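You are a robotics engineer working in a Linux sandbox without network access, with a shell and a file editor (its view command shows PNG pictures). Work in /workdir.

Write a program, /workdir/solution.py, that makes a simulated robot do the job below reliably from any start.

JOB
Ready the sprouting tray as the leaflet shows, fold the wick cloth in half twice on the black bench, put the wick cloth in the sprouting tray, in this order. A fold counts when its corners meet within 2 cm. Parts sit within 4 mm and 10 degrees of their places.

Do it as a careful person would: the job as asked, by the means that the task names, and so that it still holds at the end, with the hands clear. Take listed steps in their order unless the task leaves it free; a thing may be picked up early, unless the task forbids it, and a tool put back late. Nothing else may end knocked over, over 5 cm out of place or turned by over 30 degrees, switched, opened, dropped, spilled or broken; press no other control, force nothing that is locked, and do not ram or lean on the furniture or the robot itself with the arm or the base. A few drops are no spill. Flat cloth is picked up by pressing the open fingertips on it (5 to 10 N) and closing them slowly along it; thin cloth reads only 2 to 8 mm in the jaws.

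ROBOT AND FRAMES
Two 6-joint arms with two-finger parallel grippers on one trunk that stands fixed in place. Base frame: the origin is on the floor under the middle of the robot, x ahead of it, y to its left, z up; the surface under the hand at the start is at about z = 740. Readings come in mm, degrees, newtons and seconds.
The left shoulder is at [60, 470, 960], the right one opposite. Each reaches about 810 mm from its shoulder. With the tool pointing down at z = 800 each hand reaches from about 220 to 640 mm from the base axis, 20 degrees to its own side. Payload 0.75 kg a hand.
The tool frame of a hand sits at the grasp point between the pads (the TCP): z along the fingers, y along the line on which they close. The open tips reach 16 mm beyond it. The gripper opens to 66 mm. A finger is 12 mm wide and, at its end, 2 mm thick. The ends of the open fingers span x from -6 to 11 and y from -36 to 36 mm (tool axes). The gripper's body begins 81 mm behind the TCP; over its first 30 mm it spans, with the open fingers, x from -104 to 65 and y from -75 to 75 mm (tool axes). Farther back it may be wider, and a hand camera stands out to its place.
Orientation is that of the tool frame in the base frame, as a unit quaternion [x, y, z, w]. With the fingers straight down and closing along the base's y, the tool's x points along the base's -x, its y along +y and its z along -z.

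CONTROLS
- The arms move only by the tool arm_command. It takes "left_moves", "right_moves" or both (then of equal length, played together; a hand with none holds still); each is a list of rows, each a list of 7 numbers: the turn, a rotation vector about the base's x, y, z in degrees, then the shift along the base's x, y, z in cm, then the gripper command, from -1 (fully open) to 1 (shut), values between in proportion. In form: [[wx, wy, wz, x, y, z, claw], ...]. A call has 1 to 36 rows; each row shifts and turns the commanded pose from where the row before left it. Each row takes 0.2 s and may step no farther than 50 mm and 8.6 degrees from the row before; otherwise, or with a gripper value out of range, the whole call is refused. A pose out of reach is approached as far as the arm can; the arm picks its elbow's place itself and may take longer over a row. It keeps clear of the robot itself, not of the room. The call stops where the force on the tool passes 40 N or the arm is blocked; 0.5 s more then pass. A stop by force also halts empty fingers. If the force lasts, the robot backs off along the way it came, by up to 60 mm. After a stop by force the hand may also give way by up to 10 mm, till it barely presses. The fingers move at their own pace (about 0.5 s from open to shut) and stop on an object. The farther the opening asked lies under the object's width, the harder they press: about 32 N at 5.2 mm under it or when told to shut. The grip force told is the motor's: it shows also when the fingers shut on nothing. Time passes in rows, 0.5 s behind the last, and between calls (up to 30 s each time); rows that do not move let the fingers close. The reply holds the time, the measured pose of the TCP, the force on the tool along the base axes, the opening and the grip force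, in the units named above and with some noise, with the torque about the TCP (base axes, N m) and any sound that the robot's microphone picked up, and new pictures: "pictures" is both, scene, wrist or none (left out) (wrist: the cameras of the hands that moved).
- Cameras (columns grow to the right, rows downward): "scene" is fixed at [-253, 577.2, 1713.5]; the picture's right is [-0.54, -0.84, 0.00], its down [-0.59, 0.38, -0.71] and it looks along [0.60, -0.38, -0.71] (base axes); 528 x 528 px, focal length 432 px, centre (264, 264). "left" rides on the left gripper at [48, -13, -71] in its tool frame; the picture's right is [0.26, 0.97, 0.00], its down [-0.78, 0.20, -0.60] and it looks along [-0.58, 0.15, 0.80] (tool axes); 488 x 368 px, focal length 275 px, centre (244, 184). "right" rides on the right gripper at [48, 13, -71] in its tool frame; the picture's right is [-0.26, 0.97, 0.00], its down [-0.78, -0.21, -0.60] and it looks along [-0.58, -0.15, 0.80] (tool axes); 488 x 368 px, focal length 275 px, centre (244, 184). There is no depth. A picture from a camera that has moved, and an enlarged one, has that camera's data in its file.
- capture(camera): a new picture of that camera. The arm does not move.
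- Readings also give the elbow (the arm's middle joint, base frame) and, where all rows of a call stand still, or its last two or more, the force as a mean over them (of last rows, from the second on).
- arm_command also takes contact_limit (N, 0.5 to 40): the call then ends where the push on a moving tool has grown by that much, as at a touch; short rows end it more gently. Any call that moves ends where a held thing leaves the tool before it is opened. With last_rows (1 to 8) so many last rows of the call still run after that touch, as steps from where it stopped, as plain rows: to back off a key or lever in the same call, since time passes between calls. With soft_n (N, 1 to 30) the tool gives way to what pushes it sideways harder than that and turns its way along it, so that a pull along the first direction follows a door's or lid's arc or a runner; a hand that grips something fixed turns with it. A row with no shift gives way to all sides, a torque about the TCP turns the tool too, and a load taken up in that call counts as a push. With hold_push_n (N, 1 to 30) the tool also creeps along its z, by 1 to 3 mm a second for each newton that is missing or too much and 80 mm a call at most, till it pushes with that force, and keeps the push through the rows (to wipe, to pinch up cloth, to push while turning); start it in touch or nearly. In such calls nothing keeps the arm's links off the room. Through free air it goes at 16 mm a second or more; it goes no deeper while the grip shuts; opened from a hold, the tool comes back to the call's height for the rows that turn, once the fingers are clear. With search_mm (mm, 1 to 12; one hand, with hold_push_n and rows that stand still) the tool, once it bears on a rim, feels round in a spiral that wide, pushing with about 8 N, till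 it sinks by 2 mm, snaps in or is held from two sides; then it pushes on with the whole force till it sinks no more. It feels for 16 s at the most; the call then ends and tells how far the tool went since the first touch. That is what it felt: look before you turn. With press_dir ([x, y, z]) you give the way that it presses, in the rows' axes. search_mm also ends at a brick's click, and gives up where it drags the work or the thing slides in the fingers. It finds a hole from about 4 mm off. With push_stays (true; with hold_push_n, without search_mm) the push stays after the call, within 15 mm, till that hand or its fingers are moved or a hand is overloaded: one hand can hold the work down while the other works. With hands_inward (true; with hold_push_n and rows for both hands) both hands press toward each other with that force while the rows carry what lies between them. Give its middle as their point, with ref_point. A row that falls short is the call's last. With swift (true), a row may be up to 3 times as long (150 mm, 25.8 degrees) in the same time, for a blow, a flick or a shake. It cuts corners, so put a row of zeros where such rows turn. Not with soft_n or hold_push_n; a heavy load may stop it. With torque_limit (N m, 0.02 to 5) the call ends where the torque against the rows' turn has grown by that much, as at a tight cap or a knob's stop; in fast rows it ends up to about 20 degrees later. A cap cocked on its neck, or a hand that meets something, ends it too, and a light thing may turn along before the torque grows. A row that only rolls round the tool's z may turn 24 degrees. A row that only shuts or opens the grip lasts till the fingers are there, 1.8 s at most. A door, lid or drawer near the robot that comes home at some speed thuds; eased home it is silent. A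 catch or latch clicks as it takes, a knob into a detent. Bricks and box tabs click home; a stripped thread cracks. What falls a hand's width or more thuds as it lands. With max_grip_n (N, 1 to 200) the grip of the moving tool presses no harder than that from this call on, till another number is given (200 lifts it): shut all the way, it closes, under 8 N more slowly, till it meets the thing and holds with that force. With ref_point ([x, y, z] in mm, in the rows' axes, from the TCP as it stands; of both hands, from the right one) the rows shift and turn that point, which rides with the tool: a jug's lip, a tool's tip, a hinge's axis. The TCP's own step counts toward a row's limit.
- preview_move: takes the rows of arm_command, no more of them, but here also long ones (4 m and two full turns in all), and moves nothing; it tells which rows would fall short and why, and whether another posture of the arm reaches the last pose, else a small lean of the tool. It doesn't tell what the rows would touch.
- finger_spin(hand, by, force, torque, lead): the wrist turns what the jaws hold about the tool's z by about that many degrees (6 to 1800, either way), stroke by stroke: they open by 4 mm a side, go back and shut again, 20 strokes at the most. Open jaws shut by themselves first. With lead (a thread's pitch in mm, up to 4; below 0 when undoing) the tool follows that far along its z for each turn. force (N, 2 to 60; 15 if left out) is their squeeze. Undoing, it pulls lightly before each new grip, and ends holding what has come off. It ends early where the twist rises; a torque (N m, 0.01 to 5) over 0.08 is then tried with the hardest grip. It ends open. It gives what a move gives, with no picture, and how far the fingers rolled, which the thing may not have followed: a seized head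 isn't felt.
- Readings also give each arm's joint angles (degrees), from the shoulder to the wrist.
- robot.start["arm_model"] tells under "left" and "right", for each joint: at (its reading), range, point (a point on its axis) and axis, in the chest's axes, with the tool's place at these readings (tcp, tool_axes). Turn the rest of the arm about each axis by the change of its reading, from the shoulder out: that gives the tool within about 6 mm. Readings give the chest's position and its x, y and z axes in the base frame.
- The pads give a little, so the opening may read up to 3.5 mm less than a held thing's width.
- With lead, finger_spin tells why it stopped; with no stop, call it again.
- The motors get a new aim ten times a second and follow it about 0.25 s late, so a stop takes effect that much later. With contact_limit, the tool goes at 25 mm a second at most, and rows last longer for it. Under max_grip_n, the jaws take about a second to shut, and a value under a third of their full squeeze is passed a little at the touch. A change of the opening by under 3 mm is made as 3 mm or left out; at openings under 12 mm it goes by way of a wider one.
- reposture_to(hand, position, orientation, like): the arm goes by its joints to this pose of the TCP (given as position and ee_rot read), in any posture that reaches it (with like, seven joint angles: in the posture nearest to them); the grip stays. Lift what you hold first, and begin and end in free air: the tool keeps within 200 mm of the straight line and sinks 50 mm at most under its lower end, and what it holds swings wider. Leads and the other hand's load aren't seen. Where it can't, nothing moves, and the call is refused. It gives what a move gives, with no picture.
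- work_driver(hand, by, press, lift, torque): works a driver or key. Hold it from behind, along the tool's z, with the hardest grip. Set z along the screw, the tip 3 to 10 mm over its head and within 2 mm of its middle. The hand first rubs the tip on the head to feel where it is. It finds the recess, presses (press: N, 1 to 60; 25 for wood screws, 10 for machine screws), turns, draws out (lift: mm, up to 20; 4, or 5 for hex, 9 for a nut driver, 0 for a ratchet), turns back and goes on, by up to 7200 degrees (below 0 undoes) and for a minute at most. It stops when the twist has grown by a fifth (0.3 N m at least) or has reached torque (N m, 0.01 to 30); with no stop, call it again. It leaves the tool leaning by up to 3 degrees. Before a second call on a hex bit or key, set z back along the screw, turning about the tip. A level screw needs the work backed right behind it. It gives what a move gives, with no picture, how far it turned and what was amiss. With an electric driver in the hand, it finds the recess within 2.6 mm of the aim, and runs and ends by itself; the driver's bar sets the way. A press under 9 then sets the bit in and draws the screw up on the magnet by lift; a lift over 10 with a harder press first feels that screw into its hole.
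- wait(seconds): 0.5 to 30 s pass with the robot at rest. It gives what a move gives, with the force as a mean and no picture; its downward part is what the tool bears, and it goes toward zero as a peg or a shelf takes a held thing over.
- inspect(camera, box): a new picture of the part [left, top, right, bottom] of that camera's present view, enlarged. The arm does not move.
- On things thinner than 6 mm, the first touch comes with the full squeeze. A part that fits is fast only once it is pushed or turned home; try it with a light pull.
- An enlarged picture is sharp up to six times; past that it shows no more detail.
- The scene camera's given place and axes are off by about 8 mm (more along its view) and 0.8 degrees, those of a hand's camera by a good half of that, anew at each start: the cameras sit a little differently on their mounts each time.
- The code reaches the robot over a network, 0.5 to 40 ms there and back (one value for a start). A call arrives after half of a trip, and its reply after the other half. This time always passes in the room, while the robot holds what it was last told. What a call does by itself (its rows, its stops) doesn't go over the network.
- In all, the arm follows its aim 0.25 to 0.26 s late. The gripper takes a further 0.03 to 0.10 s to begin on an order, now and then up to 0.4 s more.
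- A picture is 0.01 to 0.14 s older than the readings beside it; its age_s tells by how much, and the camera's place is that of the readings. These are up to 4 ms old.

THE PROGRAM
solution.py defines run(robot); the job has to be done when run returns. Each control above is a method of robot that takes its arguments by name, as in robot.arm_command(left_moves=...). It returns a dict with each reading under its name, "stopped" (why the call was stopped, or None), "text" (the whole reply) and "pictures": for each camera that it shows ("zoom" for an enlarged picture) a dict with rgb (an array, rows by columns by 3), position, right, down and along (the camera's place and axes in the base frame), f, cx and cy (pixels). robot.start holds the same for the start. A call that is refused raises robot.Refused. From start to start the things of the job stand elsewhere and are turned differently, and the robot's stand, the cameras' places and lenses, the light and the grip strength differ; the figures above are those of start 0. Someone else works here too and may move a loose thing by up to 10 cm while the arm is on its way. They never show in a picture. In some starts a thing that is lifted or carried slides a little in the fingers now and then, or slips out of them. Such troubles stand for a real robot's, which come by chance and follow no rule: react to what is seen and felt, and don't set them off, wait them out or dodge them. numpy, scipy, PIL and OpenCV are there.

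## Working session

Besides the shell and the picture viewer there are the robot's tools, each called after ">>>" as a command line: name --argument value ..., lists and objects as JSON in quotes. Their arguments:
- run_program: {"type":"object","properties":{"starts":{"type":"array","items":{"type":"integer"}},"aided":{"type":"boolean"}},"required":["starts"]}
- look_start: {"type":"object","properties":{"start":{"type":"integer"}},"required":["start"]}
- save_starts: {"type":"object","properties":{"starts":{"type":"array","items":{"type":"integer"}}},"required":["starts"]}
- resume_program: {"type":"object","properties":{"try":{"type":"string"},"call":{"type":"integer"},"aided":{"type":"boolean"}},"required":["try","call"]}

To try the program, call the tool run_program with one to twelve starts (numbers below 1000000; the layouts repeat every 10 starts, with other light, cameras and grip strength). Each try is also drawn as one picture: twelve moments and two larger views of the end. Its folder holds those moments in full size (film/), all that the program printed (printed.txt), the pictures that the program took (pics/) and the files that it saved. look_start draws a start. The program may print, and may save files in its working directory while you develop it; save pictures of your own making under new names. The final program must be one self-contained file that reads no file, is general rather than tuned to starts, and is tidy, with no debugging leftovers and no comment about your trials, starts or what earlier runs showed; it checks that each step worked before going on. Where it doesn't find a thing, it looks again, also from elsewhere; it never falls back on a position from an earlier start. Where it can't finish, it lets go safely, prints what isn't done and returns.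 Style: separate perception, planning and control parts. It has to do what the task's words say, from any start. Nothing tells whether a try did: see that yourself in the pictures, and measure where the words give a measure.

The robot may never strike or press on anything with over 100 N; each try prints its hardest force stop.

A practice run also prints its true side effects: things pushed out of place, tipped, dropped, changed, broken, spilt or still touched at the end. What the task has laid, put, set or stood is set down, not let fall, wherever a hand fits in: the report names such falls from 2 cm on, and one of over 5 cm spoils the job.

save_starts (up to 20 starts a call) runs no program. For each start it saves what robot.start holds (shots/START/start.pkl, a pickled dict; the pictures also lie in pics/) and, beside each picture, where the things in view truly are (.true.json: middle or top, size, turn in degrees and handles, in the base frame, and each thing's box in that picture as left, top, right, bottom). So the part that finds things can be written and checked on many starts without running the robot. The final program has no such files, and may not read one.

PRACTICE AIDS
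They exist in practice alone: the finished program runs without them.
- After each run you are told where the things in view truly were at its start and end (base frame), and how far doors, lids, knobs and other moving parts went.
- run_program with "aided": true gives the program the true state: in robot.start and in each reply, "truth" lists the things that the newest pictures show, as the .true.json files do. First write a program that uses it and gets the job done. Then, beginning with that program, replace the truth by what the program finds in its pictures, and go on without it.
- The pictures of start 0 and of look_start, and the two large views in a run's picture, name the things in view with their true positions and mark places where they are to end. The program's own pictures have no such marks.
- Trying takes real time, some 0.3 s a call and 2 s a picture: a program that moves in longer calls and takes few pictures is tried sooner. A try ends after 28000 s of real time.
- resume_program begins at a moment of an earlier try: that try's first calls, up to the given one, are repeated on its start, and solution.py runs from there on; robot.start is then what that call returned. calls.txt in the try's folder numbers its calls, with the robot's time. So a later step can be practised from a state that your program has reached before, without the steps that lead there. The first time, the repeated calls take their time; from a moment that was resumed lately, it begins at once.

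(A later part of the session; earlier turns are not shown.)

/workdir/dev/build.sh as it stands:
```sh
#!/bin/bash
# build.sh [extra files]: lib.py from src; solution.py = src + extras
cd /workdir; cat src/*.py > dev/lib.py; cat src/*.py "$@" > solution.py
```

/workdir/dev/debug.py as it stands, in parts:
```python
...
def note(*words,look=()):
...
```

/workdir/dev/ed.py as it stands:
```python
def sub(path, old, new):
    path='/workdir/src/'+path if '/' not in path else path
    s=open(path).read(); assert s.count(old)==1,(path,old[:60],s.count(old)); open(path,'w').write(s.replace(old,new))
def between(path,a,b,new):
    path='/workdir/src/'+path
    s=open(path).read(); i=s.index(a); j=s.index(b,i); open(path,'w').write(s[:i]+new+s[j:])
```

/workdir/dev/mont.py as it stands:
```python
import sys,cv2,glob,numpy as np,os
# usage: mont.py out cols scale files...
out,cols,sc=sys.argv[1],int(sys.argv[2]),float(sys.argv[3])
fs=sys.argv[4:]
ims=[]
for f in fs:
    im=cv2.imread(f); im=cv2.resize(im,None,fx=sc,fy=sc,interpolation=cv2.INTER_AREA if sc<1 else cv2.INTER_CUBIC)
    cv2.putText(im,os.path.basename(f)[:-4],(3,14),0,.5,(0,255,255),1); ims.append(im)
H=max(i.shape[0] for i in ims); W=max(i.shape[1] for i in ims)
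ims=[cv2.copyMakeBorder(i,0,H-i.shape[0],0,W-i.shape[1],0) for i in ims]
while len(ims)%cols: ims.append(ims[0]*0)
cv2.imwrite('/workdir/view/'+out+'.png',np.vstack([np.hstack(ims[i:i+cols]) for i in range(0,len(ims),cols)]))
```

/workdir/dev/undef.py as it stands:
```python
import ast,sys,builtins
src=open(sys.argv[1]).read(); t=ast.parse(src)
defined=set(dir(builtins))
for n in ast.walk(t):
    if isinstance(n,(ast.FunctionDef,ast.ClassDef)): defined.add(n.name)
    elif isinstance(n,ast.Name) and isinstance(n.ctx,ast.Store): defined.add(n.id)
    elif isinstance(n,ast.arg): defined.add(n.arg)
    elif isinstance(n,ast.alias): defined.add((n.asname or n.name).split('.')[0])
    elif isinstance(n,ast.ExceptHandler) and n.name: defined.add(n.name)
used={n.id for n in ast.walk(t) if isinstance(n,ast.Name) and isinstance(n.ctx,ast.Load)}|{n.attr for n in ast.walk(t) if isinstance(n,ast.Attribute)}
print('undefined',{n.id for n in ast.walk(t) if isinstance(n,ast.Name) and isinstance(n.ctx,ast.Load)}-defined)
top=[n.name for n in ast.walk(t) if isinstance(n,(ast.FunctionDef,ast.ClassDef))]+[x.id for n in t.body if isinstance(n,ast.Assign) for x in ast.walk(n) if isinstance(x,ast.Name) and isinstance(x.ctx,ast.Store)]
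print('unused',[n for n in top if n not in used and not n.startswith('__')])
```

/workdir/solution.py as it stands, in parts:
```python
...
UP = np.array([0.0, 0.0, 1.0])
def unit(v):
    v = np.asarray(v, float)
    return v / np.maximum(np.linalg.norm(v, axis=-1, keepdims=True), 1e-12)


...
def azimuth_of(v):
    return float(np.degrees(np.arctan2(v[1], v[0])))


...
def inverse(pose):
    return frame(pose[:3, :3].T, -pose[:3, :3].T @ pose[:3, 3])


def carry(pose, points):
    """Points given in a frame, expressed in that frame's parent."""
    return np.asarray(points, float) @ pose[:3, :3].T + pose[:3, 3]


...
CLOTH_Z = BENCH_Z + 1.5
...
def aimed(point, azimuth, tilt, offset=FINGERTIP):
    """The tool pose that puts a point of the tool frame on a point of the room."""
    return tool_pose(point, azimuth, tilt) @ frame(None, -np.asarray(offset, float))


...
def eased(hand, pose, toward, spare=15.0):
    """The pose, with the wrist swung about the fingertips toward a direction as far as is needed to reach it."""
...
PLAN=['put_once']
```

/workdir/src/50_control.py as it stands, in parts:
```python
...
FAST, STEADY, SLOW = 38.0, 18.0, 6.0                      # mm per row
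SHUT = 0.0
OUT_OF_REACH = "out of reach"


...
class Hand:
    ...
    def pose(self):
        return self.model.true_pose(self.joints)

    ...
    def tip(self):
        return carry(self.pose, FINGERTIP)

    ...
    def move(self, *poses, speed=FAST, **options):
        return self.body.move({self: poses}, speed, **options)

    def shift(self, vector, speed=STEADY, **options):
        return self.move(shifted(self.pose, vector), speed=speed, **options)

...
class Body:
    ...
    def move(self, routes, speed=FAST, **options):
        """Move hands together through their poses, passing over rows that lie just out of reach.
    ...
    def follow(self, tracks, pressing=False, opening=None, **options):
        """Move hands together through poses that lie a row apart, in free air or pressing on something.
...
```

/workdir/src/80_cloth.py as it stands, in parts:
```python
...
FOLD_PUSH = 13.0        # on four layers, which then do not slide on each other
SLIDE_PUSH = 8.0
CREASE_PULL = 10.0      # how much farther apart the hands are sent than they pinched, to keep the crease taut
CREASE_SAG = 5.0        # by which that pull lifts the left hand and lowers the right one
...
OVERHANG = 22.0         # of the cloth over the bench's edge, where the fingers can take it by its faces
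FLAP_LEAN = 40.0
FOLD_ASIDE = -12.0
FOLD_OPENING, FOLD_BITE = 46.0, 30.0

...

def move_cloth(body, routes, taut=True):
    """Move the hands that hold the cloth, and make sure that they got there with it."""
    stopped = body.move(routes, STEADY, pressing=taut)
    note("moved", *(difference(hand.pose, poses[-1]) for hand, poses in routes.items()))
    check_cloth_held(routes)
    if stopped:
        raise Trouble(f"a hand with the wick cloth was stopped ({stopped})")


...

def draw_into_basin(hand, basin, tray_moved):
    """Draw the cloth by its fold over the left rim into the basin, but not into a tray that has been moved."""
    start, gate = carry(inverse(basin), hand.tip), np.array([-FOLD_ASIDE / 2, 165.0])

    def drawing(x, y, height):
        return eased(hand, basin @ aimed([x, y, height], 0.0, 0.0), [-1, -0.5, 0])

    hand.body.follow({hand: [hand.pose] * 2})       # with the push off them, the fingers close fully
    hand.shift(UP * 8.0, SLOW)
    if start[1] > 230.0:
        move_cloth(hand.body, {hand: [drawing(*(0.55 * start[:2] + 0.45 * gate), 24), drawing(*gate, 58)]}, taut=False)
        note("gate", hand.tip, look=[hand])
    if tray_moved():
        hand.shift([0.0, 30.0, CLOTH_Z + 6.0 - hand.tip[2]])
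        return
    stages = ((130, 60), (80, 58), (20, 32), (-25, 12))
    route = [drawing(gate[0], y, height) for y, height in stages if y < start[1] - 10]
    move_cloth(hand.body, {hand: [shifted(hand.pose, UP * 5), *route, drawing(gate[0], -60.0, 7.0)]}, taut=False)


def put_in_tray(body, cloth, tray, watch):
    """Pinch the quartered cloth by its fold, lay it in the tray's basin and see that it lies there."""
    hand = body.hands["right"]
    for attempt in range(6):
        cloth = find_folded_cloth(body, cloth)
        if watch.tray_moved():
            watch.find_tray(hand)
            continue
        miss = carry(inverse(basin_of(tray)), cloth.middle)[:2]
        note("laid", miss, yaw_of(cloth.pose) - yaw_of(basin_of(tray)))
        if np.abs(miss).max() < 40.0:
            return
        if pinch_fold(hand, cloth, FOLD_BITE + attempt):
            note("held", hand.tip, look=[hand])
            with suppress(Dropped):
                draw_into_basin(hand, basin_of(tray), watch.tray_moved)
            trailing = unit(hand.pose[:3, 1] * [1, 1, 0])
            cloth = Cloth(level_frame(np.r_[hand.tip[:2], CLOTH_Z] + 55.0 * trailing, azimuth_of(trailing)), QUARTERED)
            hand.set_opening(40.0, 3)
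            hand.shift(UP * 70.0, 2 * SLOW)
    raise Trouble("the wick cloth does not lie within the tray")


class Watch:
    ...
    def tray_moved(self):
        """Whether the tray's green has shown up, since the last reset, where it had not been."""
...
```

>>> resume_program --try "107_start18" --call 228 --aided true

```text
start 18: the program ran to its end; ended at 363 s after 25 calls; force stops 0; side effects: none; picture: runs/124_start18/film.png
truly, at the start (base frame, mm): sprouting tray middle [460.0, -405.0, 753.0], turned -78.0 degrees; drip feeder middle [722.0, 267.0, 789.0], turned -78.0 degrees; dial thermometer middle [534.0, 227.0, 769.0], turned -78.0 degrees; name stake middle [628.0, 247.0, 774.0], turned -78.0 degrees; moisture meter middle [581.0, 237.0, 769.0], turned -78.0 degrees; drip feeder middle [675.0, 257.0, 789.0], turned -78.0 degrees; wick cloth middle [486.0, -56.0, 740.0], its own corners [[325.0, 97.0, 741.0], [333.0, -206.0, 741.0], [637.0, -203.0, 741.0], [629.0, 99.0, 741.0]], 100% lying open; black bench top [615.0, -95.0, 740.0], turned -90.0 degrees; sprouting tray top [439.0, -410.0, 744.0], turned -78.0 degrees; leaflet middle [765.0, -194.0, 873.0], turned -92.0 degrees
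truly, at the end (base frame, mm): sprouting tray middle [461.0, -405.0, 753.0], turned -77.0 degrees; drip feeder middle [548.0, -291.0, 789.0], turned -77.0 degrees; dial thermometer middle [558.0, -336.0, 769.0], turned -77.0 degrees; name stake middle [568.0, -380.0, 774.0], turned -76.0 degrees; moisture meter middle [578.0, -425.0, 769.0], turned -77.0 degrees; drip feeder middle [589.0, -470.0, 789.0], turned -78.0 degrees; wick cloth middle [438.0, -408.0, 747.0], its own corners [[354.0, -347.0, 746.0], [366.0, -337.0, 745.0], [367.0, -334.0, 745.0], [370.0, -343.0, 747.0]], 28% lying open; black bench top [615.0, -95.0, 740.0], turned -90.0 degrees; sprouting tray top [440.0, -410.0, 744.0], turned -77.0 degrees; socket block middle [519.0, 310.0, 753.0], turned -89.0 degrees; leaflet middle [765.0, -194.0, 873.0], turned -92.0 degrees
(-8.0, 46.0, 30.0, 7)
```

```bash
cd /workdir && python3 dev/shift.py 123; for r in 123 124; do grep -E "pinched|lifted| at " runs/$r*/notes.txt | tr '\n' ' '; echo; done; python3 dev/mont.py a 4 0.85 $(ls runs/123*/pics/*zoom.png | tail -5 | head -4) $(ls runs/124*/pics/*zoom.png | tail -5 | head -4)
```

```text
123_start18
   folded  yaw   23 along [-2.  1.  5. -4.] across [ 3.  1. -1. -3.] z [4. 1. 1. 3.] spread 9
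   held    yaw   17 along [-1. -0.  5. -3.] across [ 3.  1. -1. -3.] z [4. 1. 1. 3.] spread 9
   gate    yaw   40 along [-2.  0.  5. -3.] across [ 6. -1. -1. -4.] z [3. 1. 1. 3.] spread 10
   gate    yaw   72 along [-3.  0.  5. -2.] across [ 6. -0. -1. -4.] z [3. 1. 1. 2.] spread 10
   gate    yaw   81 along [-3.  1.  5. -3.] across [ 6. -1. -1. -4.] z [3. 1. 1. 2.] spread 11
   gate    yaw   89 along [-8.  5.  6. -3.] across [ 9. -1. -3. -5.] z [6. 5. 5. 7.] spread 18
124_start18
   folded  yaw   23 along [-2.  1.  5. -4.] across [ 3.  1. -1. -3.] z [4. 1. 1. 3.] spread 9
   held    yaw   18 along [-2.  1.  5. -4.] across [ 2.  1.  0. -3.] z [4. 1. 1. 3.] spread 9
   gate    yaw   37 along [-2.  0.  4. -3.] across [ 3.  1. -0. -3.] z [3. 1. 1. 3.] spread 8
   gate    yaw   66 along [-2.  0.  5. -3.] across [ 4. -0. -0. -4.] z [3. 1. 1. 3.] spread 8
   gate    yaw   73 along [-4.  1.  5. -2.] across [ 4.  0. -0. -5.] z [3. 1. 1. 3.] spread 10
   gate    yaw   82 along [-8.  3.  7. -2.] across [ 9. -1. -2. -6.] z [6. 5. 5. 7.] spread 18
[237 342s] pinched (array([-0.9,  0.1, -1.7]), 8.9) [240 345s] lifted 2.60 [241 346s] at 0 2.60 [242 350s] at 3 2.60 [244 353s] at 6 2.60 [245 355s] at 9 2.60 [247 357s] at 12 2.60 [249 360s] at 15 2.60 [250 362s] at 18 3.30 
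[236 340s] pinched (array([ 1.4, -1. , -1.6]), 9.3) [239 342s] lifted 10.60 [240 344s] at 0 10.60 [241 347s] at 3 10.50 [243 350s] at 6 10.50 [244 352s] at 9 10.40 [246 354s] at 12 10.40 [248 357s] at 15 10.30 [249 359s] at 18 10.30 
```

View /workdir/view/a.png

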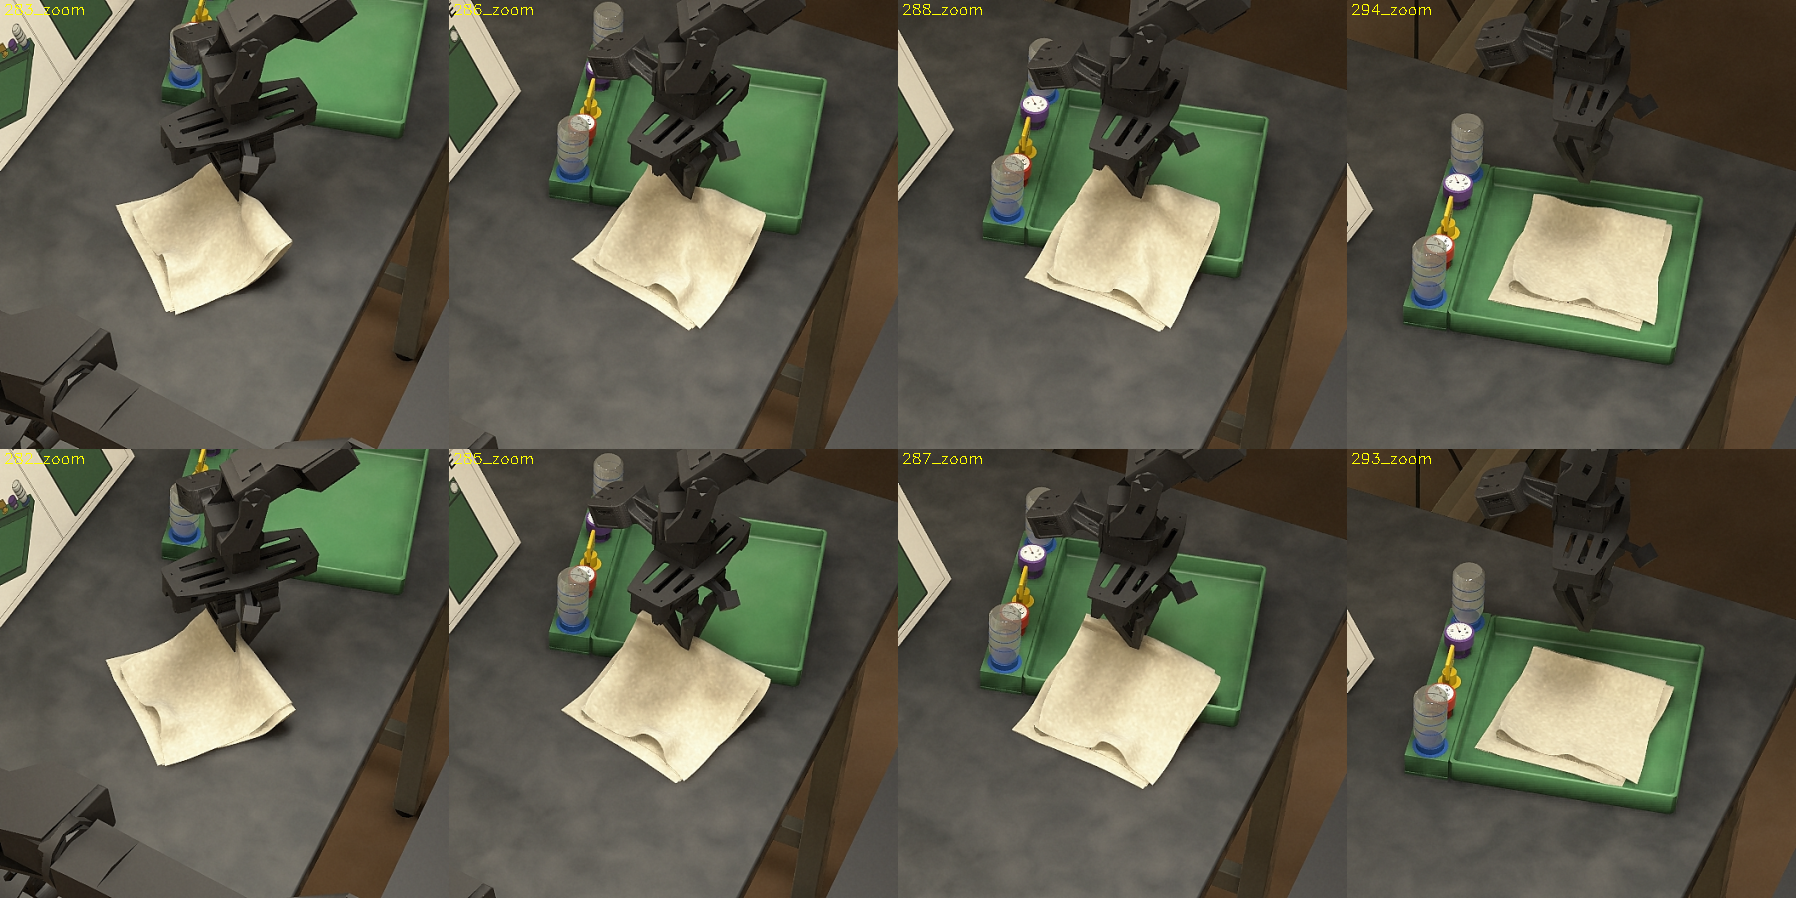

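```bash
cd /workdir/dev && python3 - <<'E'
from ed import sub, between
between('80_cloth.py','def draw_into_basin','def put_in_tray','''def draw_along(hand, points):
    """Draw the held cloth through the points, and turn the hand as the cloth swings round behind it."""
    tail, poses = hand.tip + TRAIL * hand.pose[:3, 1], []
    for start, end in zip([hand.tip, *points], points):
        for point in np.linspace(start, end, 5)[1:]:
            behind = unit((tail - point) * [1, 1, 0])
            tail = point + TRAIL * behind
            poses.append(eased(hand, aimed(point, azimuth_of(behind) - 90.0, 0.0), [-1, -0.5, 0]))
    move_cloth(hand.body, {hand: poses}, taut=False, speed=2 * SLOW)


def draw_into_basin(hand, basin, tray_moved):
    """Draw the cloth by its fold over the left rim into the basin, but not into a tray that has been moved."""
    hand.body.follow({hand: [hand.pose] * 2}, max_grip_n=FOLD_GRIP)
    hand.shift(UP * 8.0, SLOW)
    start, gate = carry(inverse(basin), hand.tip + 10.0 * hand.pose[:3, 1]), np.array([4.0, 165.0, 58.0])
    start[2] = max(start[2], 34.0)
    if start[1] > 230.0:
        draw_along(hand, carry(basin, [start, gate]))
        note("gate", hand.tip, hand.opening, look=[hand])
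    if tray_moved():
        hand.shift([0.0, 30.0, CLOTH_Z + 6.0 - hand.tip[2]])
        return
    stages = [[gate[0], y, height] for y, height in ((130, 60), (80, 58), (20, 32), (-25, 12)) if y < start[1] - 20]
    draw_along(hand, carry(basin, [*stages, [gate[0], -60.0, 7.0]]))
    note("drawn", hand.tip, hand.opening)


''')
sub('80_cloth.py','''def move_cloth(body, routes, taut=True):''','''def move_cloth(body, routes, taut=True, speed=STEADY):''')
sub('80_cloth.py','''stopped = body.move(routes, STEADY, pressing=taut)''','''stopped = body.move(routes, speed, pressing=taut)''')
sub('80_cloth.py','''            hand.shift(UP * 70.0, 2 * SLOW)
''','''            hand.shift(UP * 70.0, 2 * SLOW, max_grip_n=FULL_GRIP)
''')
sub('80_cloth.py','''SLIDE_PUSH = 8.0
''','''FOLD_GRIP = 7.0         # a harder one squeezes the inner layers out of the pinch
SLIDE_PUSH = 8.0
''')
sub('80_cloth.py','''FLAP_LEAN = 40.0
''','''FLAP_LEAN = 40.0
TRAIL = 70.0            # how far behind the fingers the drawn cloth keeps its track
''')
sub('50_control.py','''SHUT = 0.0
''','''SHUT = 0.0
FULL_GRIP = 200.0
''')
E
cat > cfg.py <<'E'
import os
def queued():
    n=int(max(os.listdir('/workdir/runs'))[:3]); return QUEUE[max(0,min(len(QUEUE)-1,n-Q0))]
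RESUME=('107_start18','second'); PLAN=['put']; FILM=True
Q0=125; QUEUE=[(-8.,46.,38.),(15.,46.,30.),(-8.,46.,22.)]
FOLD_ASIDE,FOLD_OPENING,FOLD_BITE=queued()
print(queued())
E
cd .. && dev/build.sh dev/debug.py dev/cfg.py && python3 dev/undef.py solution.py
```

```text
undefined set()
unused ['run', 'truth', 'run']
```

>>> resume_program --try "107_start18" --call 228 --aided true

```text
start 18: the program ran to its end; ended at 362 s after 23 calls; force stops 0; side effects: none; picture: runs/125_start18/film.png
truly, at the start (base frame, mm): sprouting tray middle [460.0, -405.0, 753.0], turned -78.0 degrees; drip feeder middle [722.0, 267.0, 789.0], turned -78.0 degrees; dial thermometer middle [534.0, 227.0, 769.0], turned -78.0 degrees; name stake middle [628.0, 247.0, 774.0], turned -78.0 degrees; moisture meter middle [581.0, 237.0, 769.0], turned -78.0 degrees; drip feeder middle [675.0, 257.0, 789.0], turned -78.0 degrees; wick cloth middle [486.0, -56.0, 740.0], its own corners [[325.0, 97.0, 741.0], [333.0, -206.0, 741.0], [637.0, -203.0, 741.0], [629.0, 99.0, 741.0]], 100% lying open; black bench top [615.0, -95.0, 740.0], turned -90.0 degrees; sprouting tray top [439.0, -410.0, 744.0], turned -78.0 degrees; leaflet middle [765.0, -194.0, 873.0], turned -92.0 degrees
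truly, at the end (base frame, mm): sprouting tray middle [461.0, -405.0, 753.0], turned -77.0 degrees; drip feeder middle [548.0, -291.0, 789.0], turned -77.0 degrees; dial thermometer middle [558.0, -336.0, 769.0], turned -77.0 degrees; name stake middle [568.0, -380.0, 774.0], turned -76.0 degrees; moisture meter middle [578.0, -425.0, 769.0], turned -77.0 degrees; drip feeder middle [589.0, -470.0, 789.0], turned -78.0 degrees; wick cloth middle [439.0, -407.0, 747.0], its own corners [[355.0, -358.0, 745.0], [378.0, -316.0, 748.0], [379.0, -316.0, 749.0], [372.0, -352.0, 747.0]], 31% lying open; black bench top [615.0, -95.0, 740.0], turned -90.0 degrees; sprouting tray top [440.0, -410.0, 744.0], turned -77.0 degrees; socket block middle [519.0, 310.0, 753.0], turned -89.0 degrees
(-8.0, 46.0, 38.0)
```

>>> resume_program --try "107_start18" --call 228 --aided true

```text
start 18: the program ran to its end; ended at 364 s after 24 calls; force stops 0; side effects: none; picture: runs/126_start18/film.png
truly, at the start (base frame, mm): sprouting tray middle [460.0, -405.0, 753.0], turned -78.0 degrees; drip feeder middle [722.0, 267.0, 789.0], turned -78.0 degrees; dial thermometer middle [534.0, 227.0, 769.0], turned -78.0 degrees; name stake middle [628.0, 247.0, 774.0], turned -78.0 degrees; moisture meter middle [581.0, 237.0, 769.0], turned -78.0 degrees; drip feeder middle [675.0, 257.0, 789.0], turned -78.0 degrees; wick cloth middle [486.0, -56.0, 740.0], its own corners [[325.0, 97.0, 741.0], [333.0, -206.0, 741.0], [637.0, -203.0, 741.0], [629.0, 99.0, 741.0]], 100% lying open; black bench top [615.0, -95.0, 740.0], turned -90.0 degrees; sprouting tray top [439.0, -410.0, 744.0], turned -78.0 degrees; leaflet middle [765.0, -194.0, 873.0], turned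 -92.0 degrees
truly, at the end (base frame, mm): sprouting tray middle [461.0, -405.0, 753.0], turned -77.0 degrees; drip feeder middle [548.0, -291.0, 789.0], turned -77.0 degrees; dial thermometer middle [558.0, -336.0, 769.0], turned -77.0 degrees; name stake middle [568.0, -380.0, 774.0], turned -76.0 degrees; moisture meter middle [578.0, -425.0, 769.0], turned -77.0 degrees; drip feeder middle [589.0, -470.0, 789.0], turned -78.0 degrees; wick cloth middle [445.0, -404.0, 748.0], its own corners [[353.0, -357.0, 746.0], [363.0, -345.0, 745.0], [363.0, -341.0, 745.0], [368.0, -353.0, 747.0]], 28% lying open; black bench top [615.0, -95.0, 740.0], turned -90.0 degrees; sprouting tray top [440.0, -410.0, 744.0], turned -77.0 degrees; socket block middle [519.0, 310.0, 753.0], turned -89.0 degrees
(15.0, 46.0, 30.0)
```

>>> resume_program --try "107_start18" --call 228 --aided true

```text
start 18: the program ran to its end; ended at 361 s after 22 calls; force stops 0; side effects: none; picture: runs/127_start18/film.png
truly, at the start (base frame, mm): sprouting tray middle [460.0, -405.0, 753.0], turned -78.0 degrees; drip feeder middle [722.0, 267.0, 789.0], turned -78.0 degrees; dial thermometer middle [534.0, 227.0, 769.0], turned -78.0 degrees; name stake middle [628.0, 247.0, 774.0], turned -78.0 degrees; moisture meter middle [581.0, 237.0, 769.0], turned -78.0 degrees; drip feeder middle [675.0, 257.0, 789.0], turned -78.0 degrees; wick cloth middle [486.0, -56.0, 740.0], its own corners [[325.0, 97.0, 741.0], [333.0, -206.0, 741.0], [637.0, -203.0, 741.0], [629.0, 99.0, 741.0]], 100% lying open; black bench top [615.0, -95.0, 740.0], turned -90.0 degrees; sprouting tray top [439.0, -410.0, 744.0], turned -78.0 degrees; leaflet middle [765.0, -194.0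, 873.0], turned -92.0 degrees
truly, at the end (base frame, mm): sprouting tray middle [461.0, -405.0, 753.0], turned -77.0 degrees; drip feeder middle [548.0, -291.0, 789.0], turned -77.0 degrees; dial thermometer middle [558.0, -336.0, 769.0], turned -77.0 degrees; name stake middle [568.0, -380.0, 774.0], turned -76.0 degrees; moisture meter middle [578.0, -425.0, 769.0], turned -77.0 degrees; drip feeder middle [589.0, -470.0, 789.0], turned -78.0 degrees; wick cloth middle [426.0, -406.0, 747.0], its own corners [[338.0, -358.0, 746.0], [345.0, -339.0, 745.0], [347.0, -338.0, 745.0], [353.0, -352.0, 747.0]], 28% lying open; black bench top [615.0, -95.0, 740.0], turned -90.0 degrees; sprouting tray top [440.0, -410.0, 744.0], turned -77.0 degrees; socket block middle [519.0, 310.0, 753.0], turned -89.0 degrees
(-8.0, 46.0, 22.0)
```

```bash
cd /workdir && python3 dev/shift.py 125; for r in 125 126 127; do grep -E "pinched|gate|drawn|laid" runs/$r*/notes.txt | tr '\n' ' '; echo; done; python3 dev/mont.py a 3 1 $(ls runs/125*/pics/*right.png | tail -1) $(ls runs/126*/pics/*right.png | tail -1) $(ls runs/127*/pics/*right.png | tail -1)
```

```text
125_start18
   folded  yaw   23 along [-2.  1.  5. -4.] across [ 3.  1. -1. -3.] z [4. 1. 1. 3.] spread 9
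   held    yaw   17 along [-2.  0.  5. -3.] across [ 3.  0. -0. -3.] z [4. 1. 1. 3.] spread 9
   gate    yaw   57 along [-6.  3.  8. -6.] across [ 2.  2.  1. -5.] z [4. 1. 1. 3.] spread 15
   folded  yaw   92 along [-22.  19.  19. -17.] across [17. -8. -9. -0.] z [5. 8. 9. 7.] spread 48
126_start18
   folded  yaw   23 along [-2.  1.  5. -4.] across [ 3.  1. -1. -3.] z [4. 1. 1. 3.] spread 9
   held    yaw    9 along [-3.  0.  5. -3.] across [ 2.  0.  1. -3.] z [4. 1. 1. 3.] spread 9
   gate    yaw   68 along [-4.  1.  5. -2.] across [ 5. -0. -0. -4.] z [3. 1. 1. 3.] spread 10
   folded  yaw  105 along [-6.  4.  7. -5.] across [10. -2. -3. -5.] z [6. 5. 5. 7.] spread 19
127_start18
   folded  yaw   23 along [-2.  1.  5. -4.] across [ 3.  1. -1. -3.] z [4. 1. 1. 3.] spread 9
   held    yaw   16 along [-4.  1.  6. -3.] across [ 3.  1. -1. -3.] z [3. 1. 1. 3.] spread 10
   gate    yaw   71 along [-6.  3.  7. -4.] across [ 5.  0. -0. -5.] z [3. 1. 1. 3.] spread 15
   folded  yaw  101 along [-10.   8.   8.  -7.] across [10. -1. -3. -6.] z [6. 5. 5. 7.] spread 22
[231 330s] laid [120.6 339.3] 9.22 [238 341s] pinched (array([ 1.1, -0.7, -1.5]), 11.5) [243 350s] gate [ 408.6 -245.9  806.3] 10.90 [245 356s] drawn [ 452.5 -464.1  751.4] 10.90 [250 361s] laid [ 9.9 -2.2] 74.84 
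[231 330s] laid [120.6 339.3] 9.22 [239 343s] pinched (array([ 1.9, -0.8, -1.5]), 11.0) [244 352s] gate [ 410.9 -245.8  808.4] 11.00 [246 358s] drawn [ 453.4 -464.   751.9] 10.50 [251 364s] laid [17.1  1.9] 91.87 
[231 330s] laid [120.6 339.3] 9.22 [237 340s] pinched (array([ 1.1, -2.2, -0. ]), 7.1) [242 349s] gate [ 409.3 -245.3  806.5] 5.20 [244 355s] drawn [ 453.5 -462.9  751.2] 5.50 [249 361s] laid [-5.3  5.2] 87.08 
```

View /workdir/view/a.png

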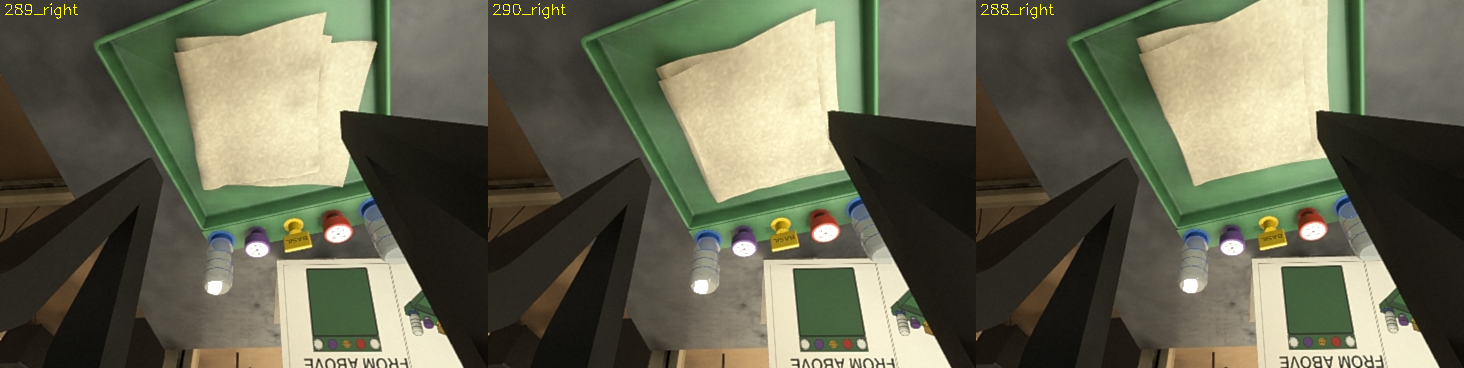

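```bash
cd /workdir/dev && python3 - <<'E'
from ed import sub, between
sub('80_cloth.py','((130, 60), (80, 58), (20, 32), (-25, 12))','((130, 70), (70, 80), (-5, 76), (-38, 36))')
E
cat > cfg.py <<'E'
import os
def queued():
    n=int(max(os.listdir('/workdir/runs'))[:3]); return QUEUE[max(0,min(len(QUEUE)-1,n-Q0))]
RESUME=('107_start18','second'); PLAN=['put']; FILM=True
Q0=128; QUEUE=[(-8.,46.,38.),(-4.,46.,28.)]
FOLD_ASIDE,FOLD_OPENING,FOLD_BITE=queued()
print(queued())
E
cd .. && dev/build.sh dev/debug.py dev/cfg.py && python3 dev/undef.py solution.py
```

```text
undefined set()
unused ['run', 'truth', 'run']
```

>>> resume_program --try "107_start18" --call 228 --aided true

```text
start 18: the program ran to its end; ended at 362 s after 23 calls; force stops 0; side effects: none; picture: runs/128_start18/film.png
truly, at the start (base frame, mm): sprouting tray middle [460.0, -405.0, 753.0], turned -78.0 degrees; drip feeder middle [722.0, 267.0, 789.0], turned -78.0 degrees; dial thermometer middle [534.0, 227.0, 769.0], turned -78.0 degrees; name stake middle [628.0, 247.0, 774.0], turned -78.0 degrees; moisture meter middle [581.0, 237.0, 769.0], turned -78.0 degrees; drip feeder middle [675.0, 257.0, 789.0], turned -78.0 degrees; wick cloth middle [486.0, -56.0, 740.0], its own corners [[325.0, 97.0, 741.0], [333.0, -206.0, 741.0], [637.0, -203.0, 741.0], [629.0, 99.0, 741.0]], 100% lying open; black bench top [615.0, -95.0, 740.0], turned -90.0 degrees; sprouting tray top [439.0, -410.0, 744.0], turned -78.0 degrees; leaflet middle [765.0, -194.0, 873.0], turned -92.0 degrees
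truly, at the end (base frame, mm): sprouting tray middle [461.0, -405.0, 753.0], turned -77.0 degrees; drip feeder middle [548.0, -291.0, 789.0], turned -77.0 degrees; dial thermometer middle [558.0, -336.0, 769.0], turned -77.0 degrees; name stake middle [568.0, -380.0, 774.0], turned -76.0 degrees; moisture meter middle [578.0, -425.0, 769.0], turned -77.0 degrees; drip feeder middle [589.0, -470.0, 789.0], turned -78.0 degrees; wick cloth middle [431.0, -420.0, 748.0], its own corners [[345.0, -371.0, 746.0], [352.0, -349.0, 745.0], [353.0, -347.0, 745.0], [358.0, -367.0, 747.0]], 28% lying open; black bench top [615.0, -95.0, 740.0], turned -90.0 degrees; sprouting tray top [440.0, -410.0, 744.0], turned -77.0 degrees; socket block middle [519.0, 310.0, 753.0], turned -89.0 degrees
(-8.0, 46.0, 38.0)
```

>>> resume_program --try "107_start18" --call 228 --aided true

```text
start 18: the program ran to its end; ended at 390 s after 35 calls; force stops 0; side effects: none; picture: runs/129_start18/film.png
truly, at the start (base frame, mm): sprouting tray middle [460.0, -405.0, 753.0], turned -78.0 degrees; drip feeder middle [722.0, 267.0, 789.0], turned -78.0 degrees; dial thermometer middle [534.0, 227.0, 769.0], turned -78.0 degrees; name stake middle [628.0, 247.0, 774.0], turned -78.0 degrees; moisture meter middle [581.0, 237.0, 769.0], turned -78.0 degrees; drip feeder middle [675.0, 257.0, 789.0], turned -78.0 degrees; wick cloth middle [486.0, -56.0, 740.0], its own corners [[325.0, 97.0, 741.0], [333.0, -206.0, 741.0], [637.0, -203.0, 741.0], [629.0, 99.0, 741.0]], 100% lying open; black bench top [615.0, -95.0, 740.0], turned -90.0 degrees; sprouting tray top [439.0, -410.0, 744.0], turned -78.0 degrees; leaflet middle [765.0, -194.0, 873.0], turned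 -92.0 degrees
truly, at the end (base frame, mm): sprouting tray middle [461.0, -405.0, 753.0], turned -77.0 degrees; drip feeder middle [548.0, -291.0, 789.0], turned -77.0 degrees; dial thermometer middle [558.0, -336.0, 769.0], turned -77.0 degrees; name stake middle [568.0, -380.0, 774.0], turned -76.0 degrees; moisture meter middle [578.0, -425.0, 769.0], turned -77.0 degrees; drip feeder middle [589.0, -470.0, 789.0], turned -78.0 degrees; wick cloth middle [437.0, -403.0, 747.0], its own corners [[348.0, -355.0, 745.0], [359.0, -331.0, 745.0], [360.0, -331.0, 745.0], [367.0, -348.0, 747.0]], 28% lying open; black bench top [615.0, -95.0, 740.0], turned -90.0 degrees; sprouting tray top [440.0, -410.0, 744.0], turned -77.0 degrees; socket block middle [519.0, 310.0, 753.0], turned -89.0 degrees
(-4.0, 46.0, 28.0)
```

```bash
cd /workdir && python3 dev/shift.py 128; for r in 128 129; do grep -E "pinched|gate|drawn|laid" runs/$r*/notes.txt | tr '\n' ' '; echo; done; python3 dev/mont.py a 3 1 $(ls runs/128*/pics/*right.png | tail -1) $(ls runs/129*/pics/*right.png | tail -1)
```

```text
128_start18
   folded  yaw   23 along [-2.  1.  5. -4.] across [ 3.  1. -1. -3.] z [4. 1. 1. 3.] spread 9
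   held    yaw   17 along [-4.  3.  7. -5.] across [ 2.  1.  0. -4.] z [4. 1. 1. 3.] spread 12
   gate    yaw   70 along [-5.  3.  7. -6.] across [ 2.  1.  1. -4.] z [3. 1. 1. 3.] spread 14
   folded  yaw   98 along [-11.   9.  11.  -9.] across [ 9. -1. -3. -5.] z [6. 5. 5. 7.] spread 25
129_start18
   folded  yaw   23 along [-2.  1.  5. -4.] across [ 3.  1. -1. -3.] z [4. 1. 1. 3.] spread 9
   held    yaw   14 along [-2. -0.  5. -3.] across [ 3.  1. -1. -3.] z [3. 1. 1. 3.] spread 8
   folded  yaw   70 along [-3.  2.  5. -4.] across [ 6. -0. -1. -5.] z [3. 1. 1. 3.] spread 11
   held    yaw   62 along [-6.  2.  7. -3.] across [ 7. -0. -1. -5.] z [3. 1. 1. 3.] spread 15
   folded  yaw   98 along [-12.  10.  10.  -8.] across [12. -2. -3. -7.] z [5. 5. 5. 7.] spread 27
[231 330s] laid [120.6 339.3] 9.22 [238 341s] pinched (array([-0.7, -0.3, -1.7]), 2.5) [243 350s] gate [ 410.1 -244.9  807.7] 2.80 [245 356s] drawn [ 454.  -465.5  751.9] 2.70 [250 362s] laid [ -3.1 -15.1] 85.82 
[231 330s] laid [120.6 339.3] 9.22 [237 341s] pinched (array([ 0.6, -1.2, -1.6]), 10.8) [246 356s] laid [ 36.4 230.8] 57.24 [252 370s] pinched (array([ 1.2, -0.4, -1.6]), 7.5) [257 378s] drawn [ 455.2 -464.4  750.9] 4.70 [262 390s] laid [7.6 0.9] 84.83 
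```

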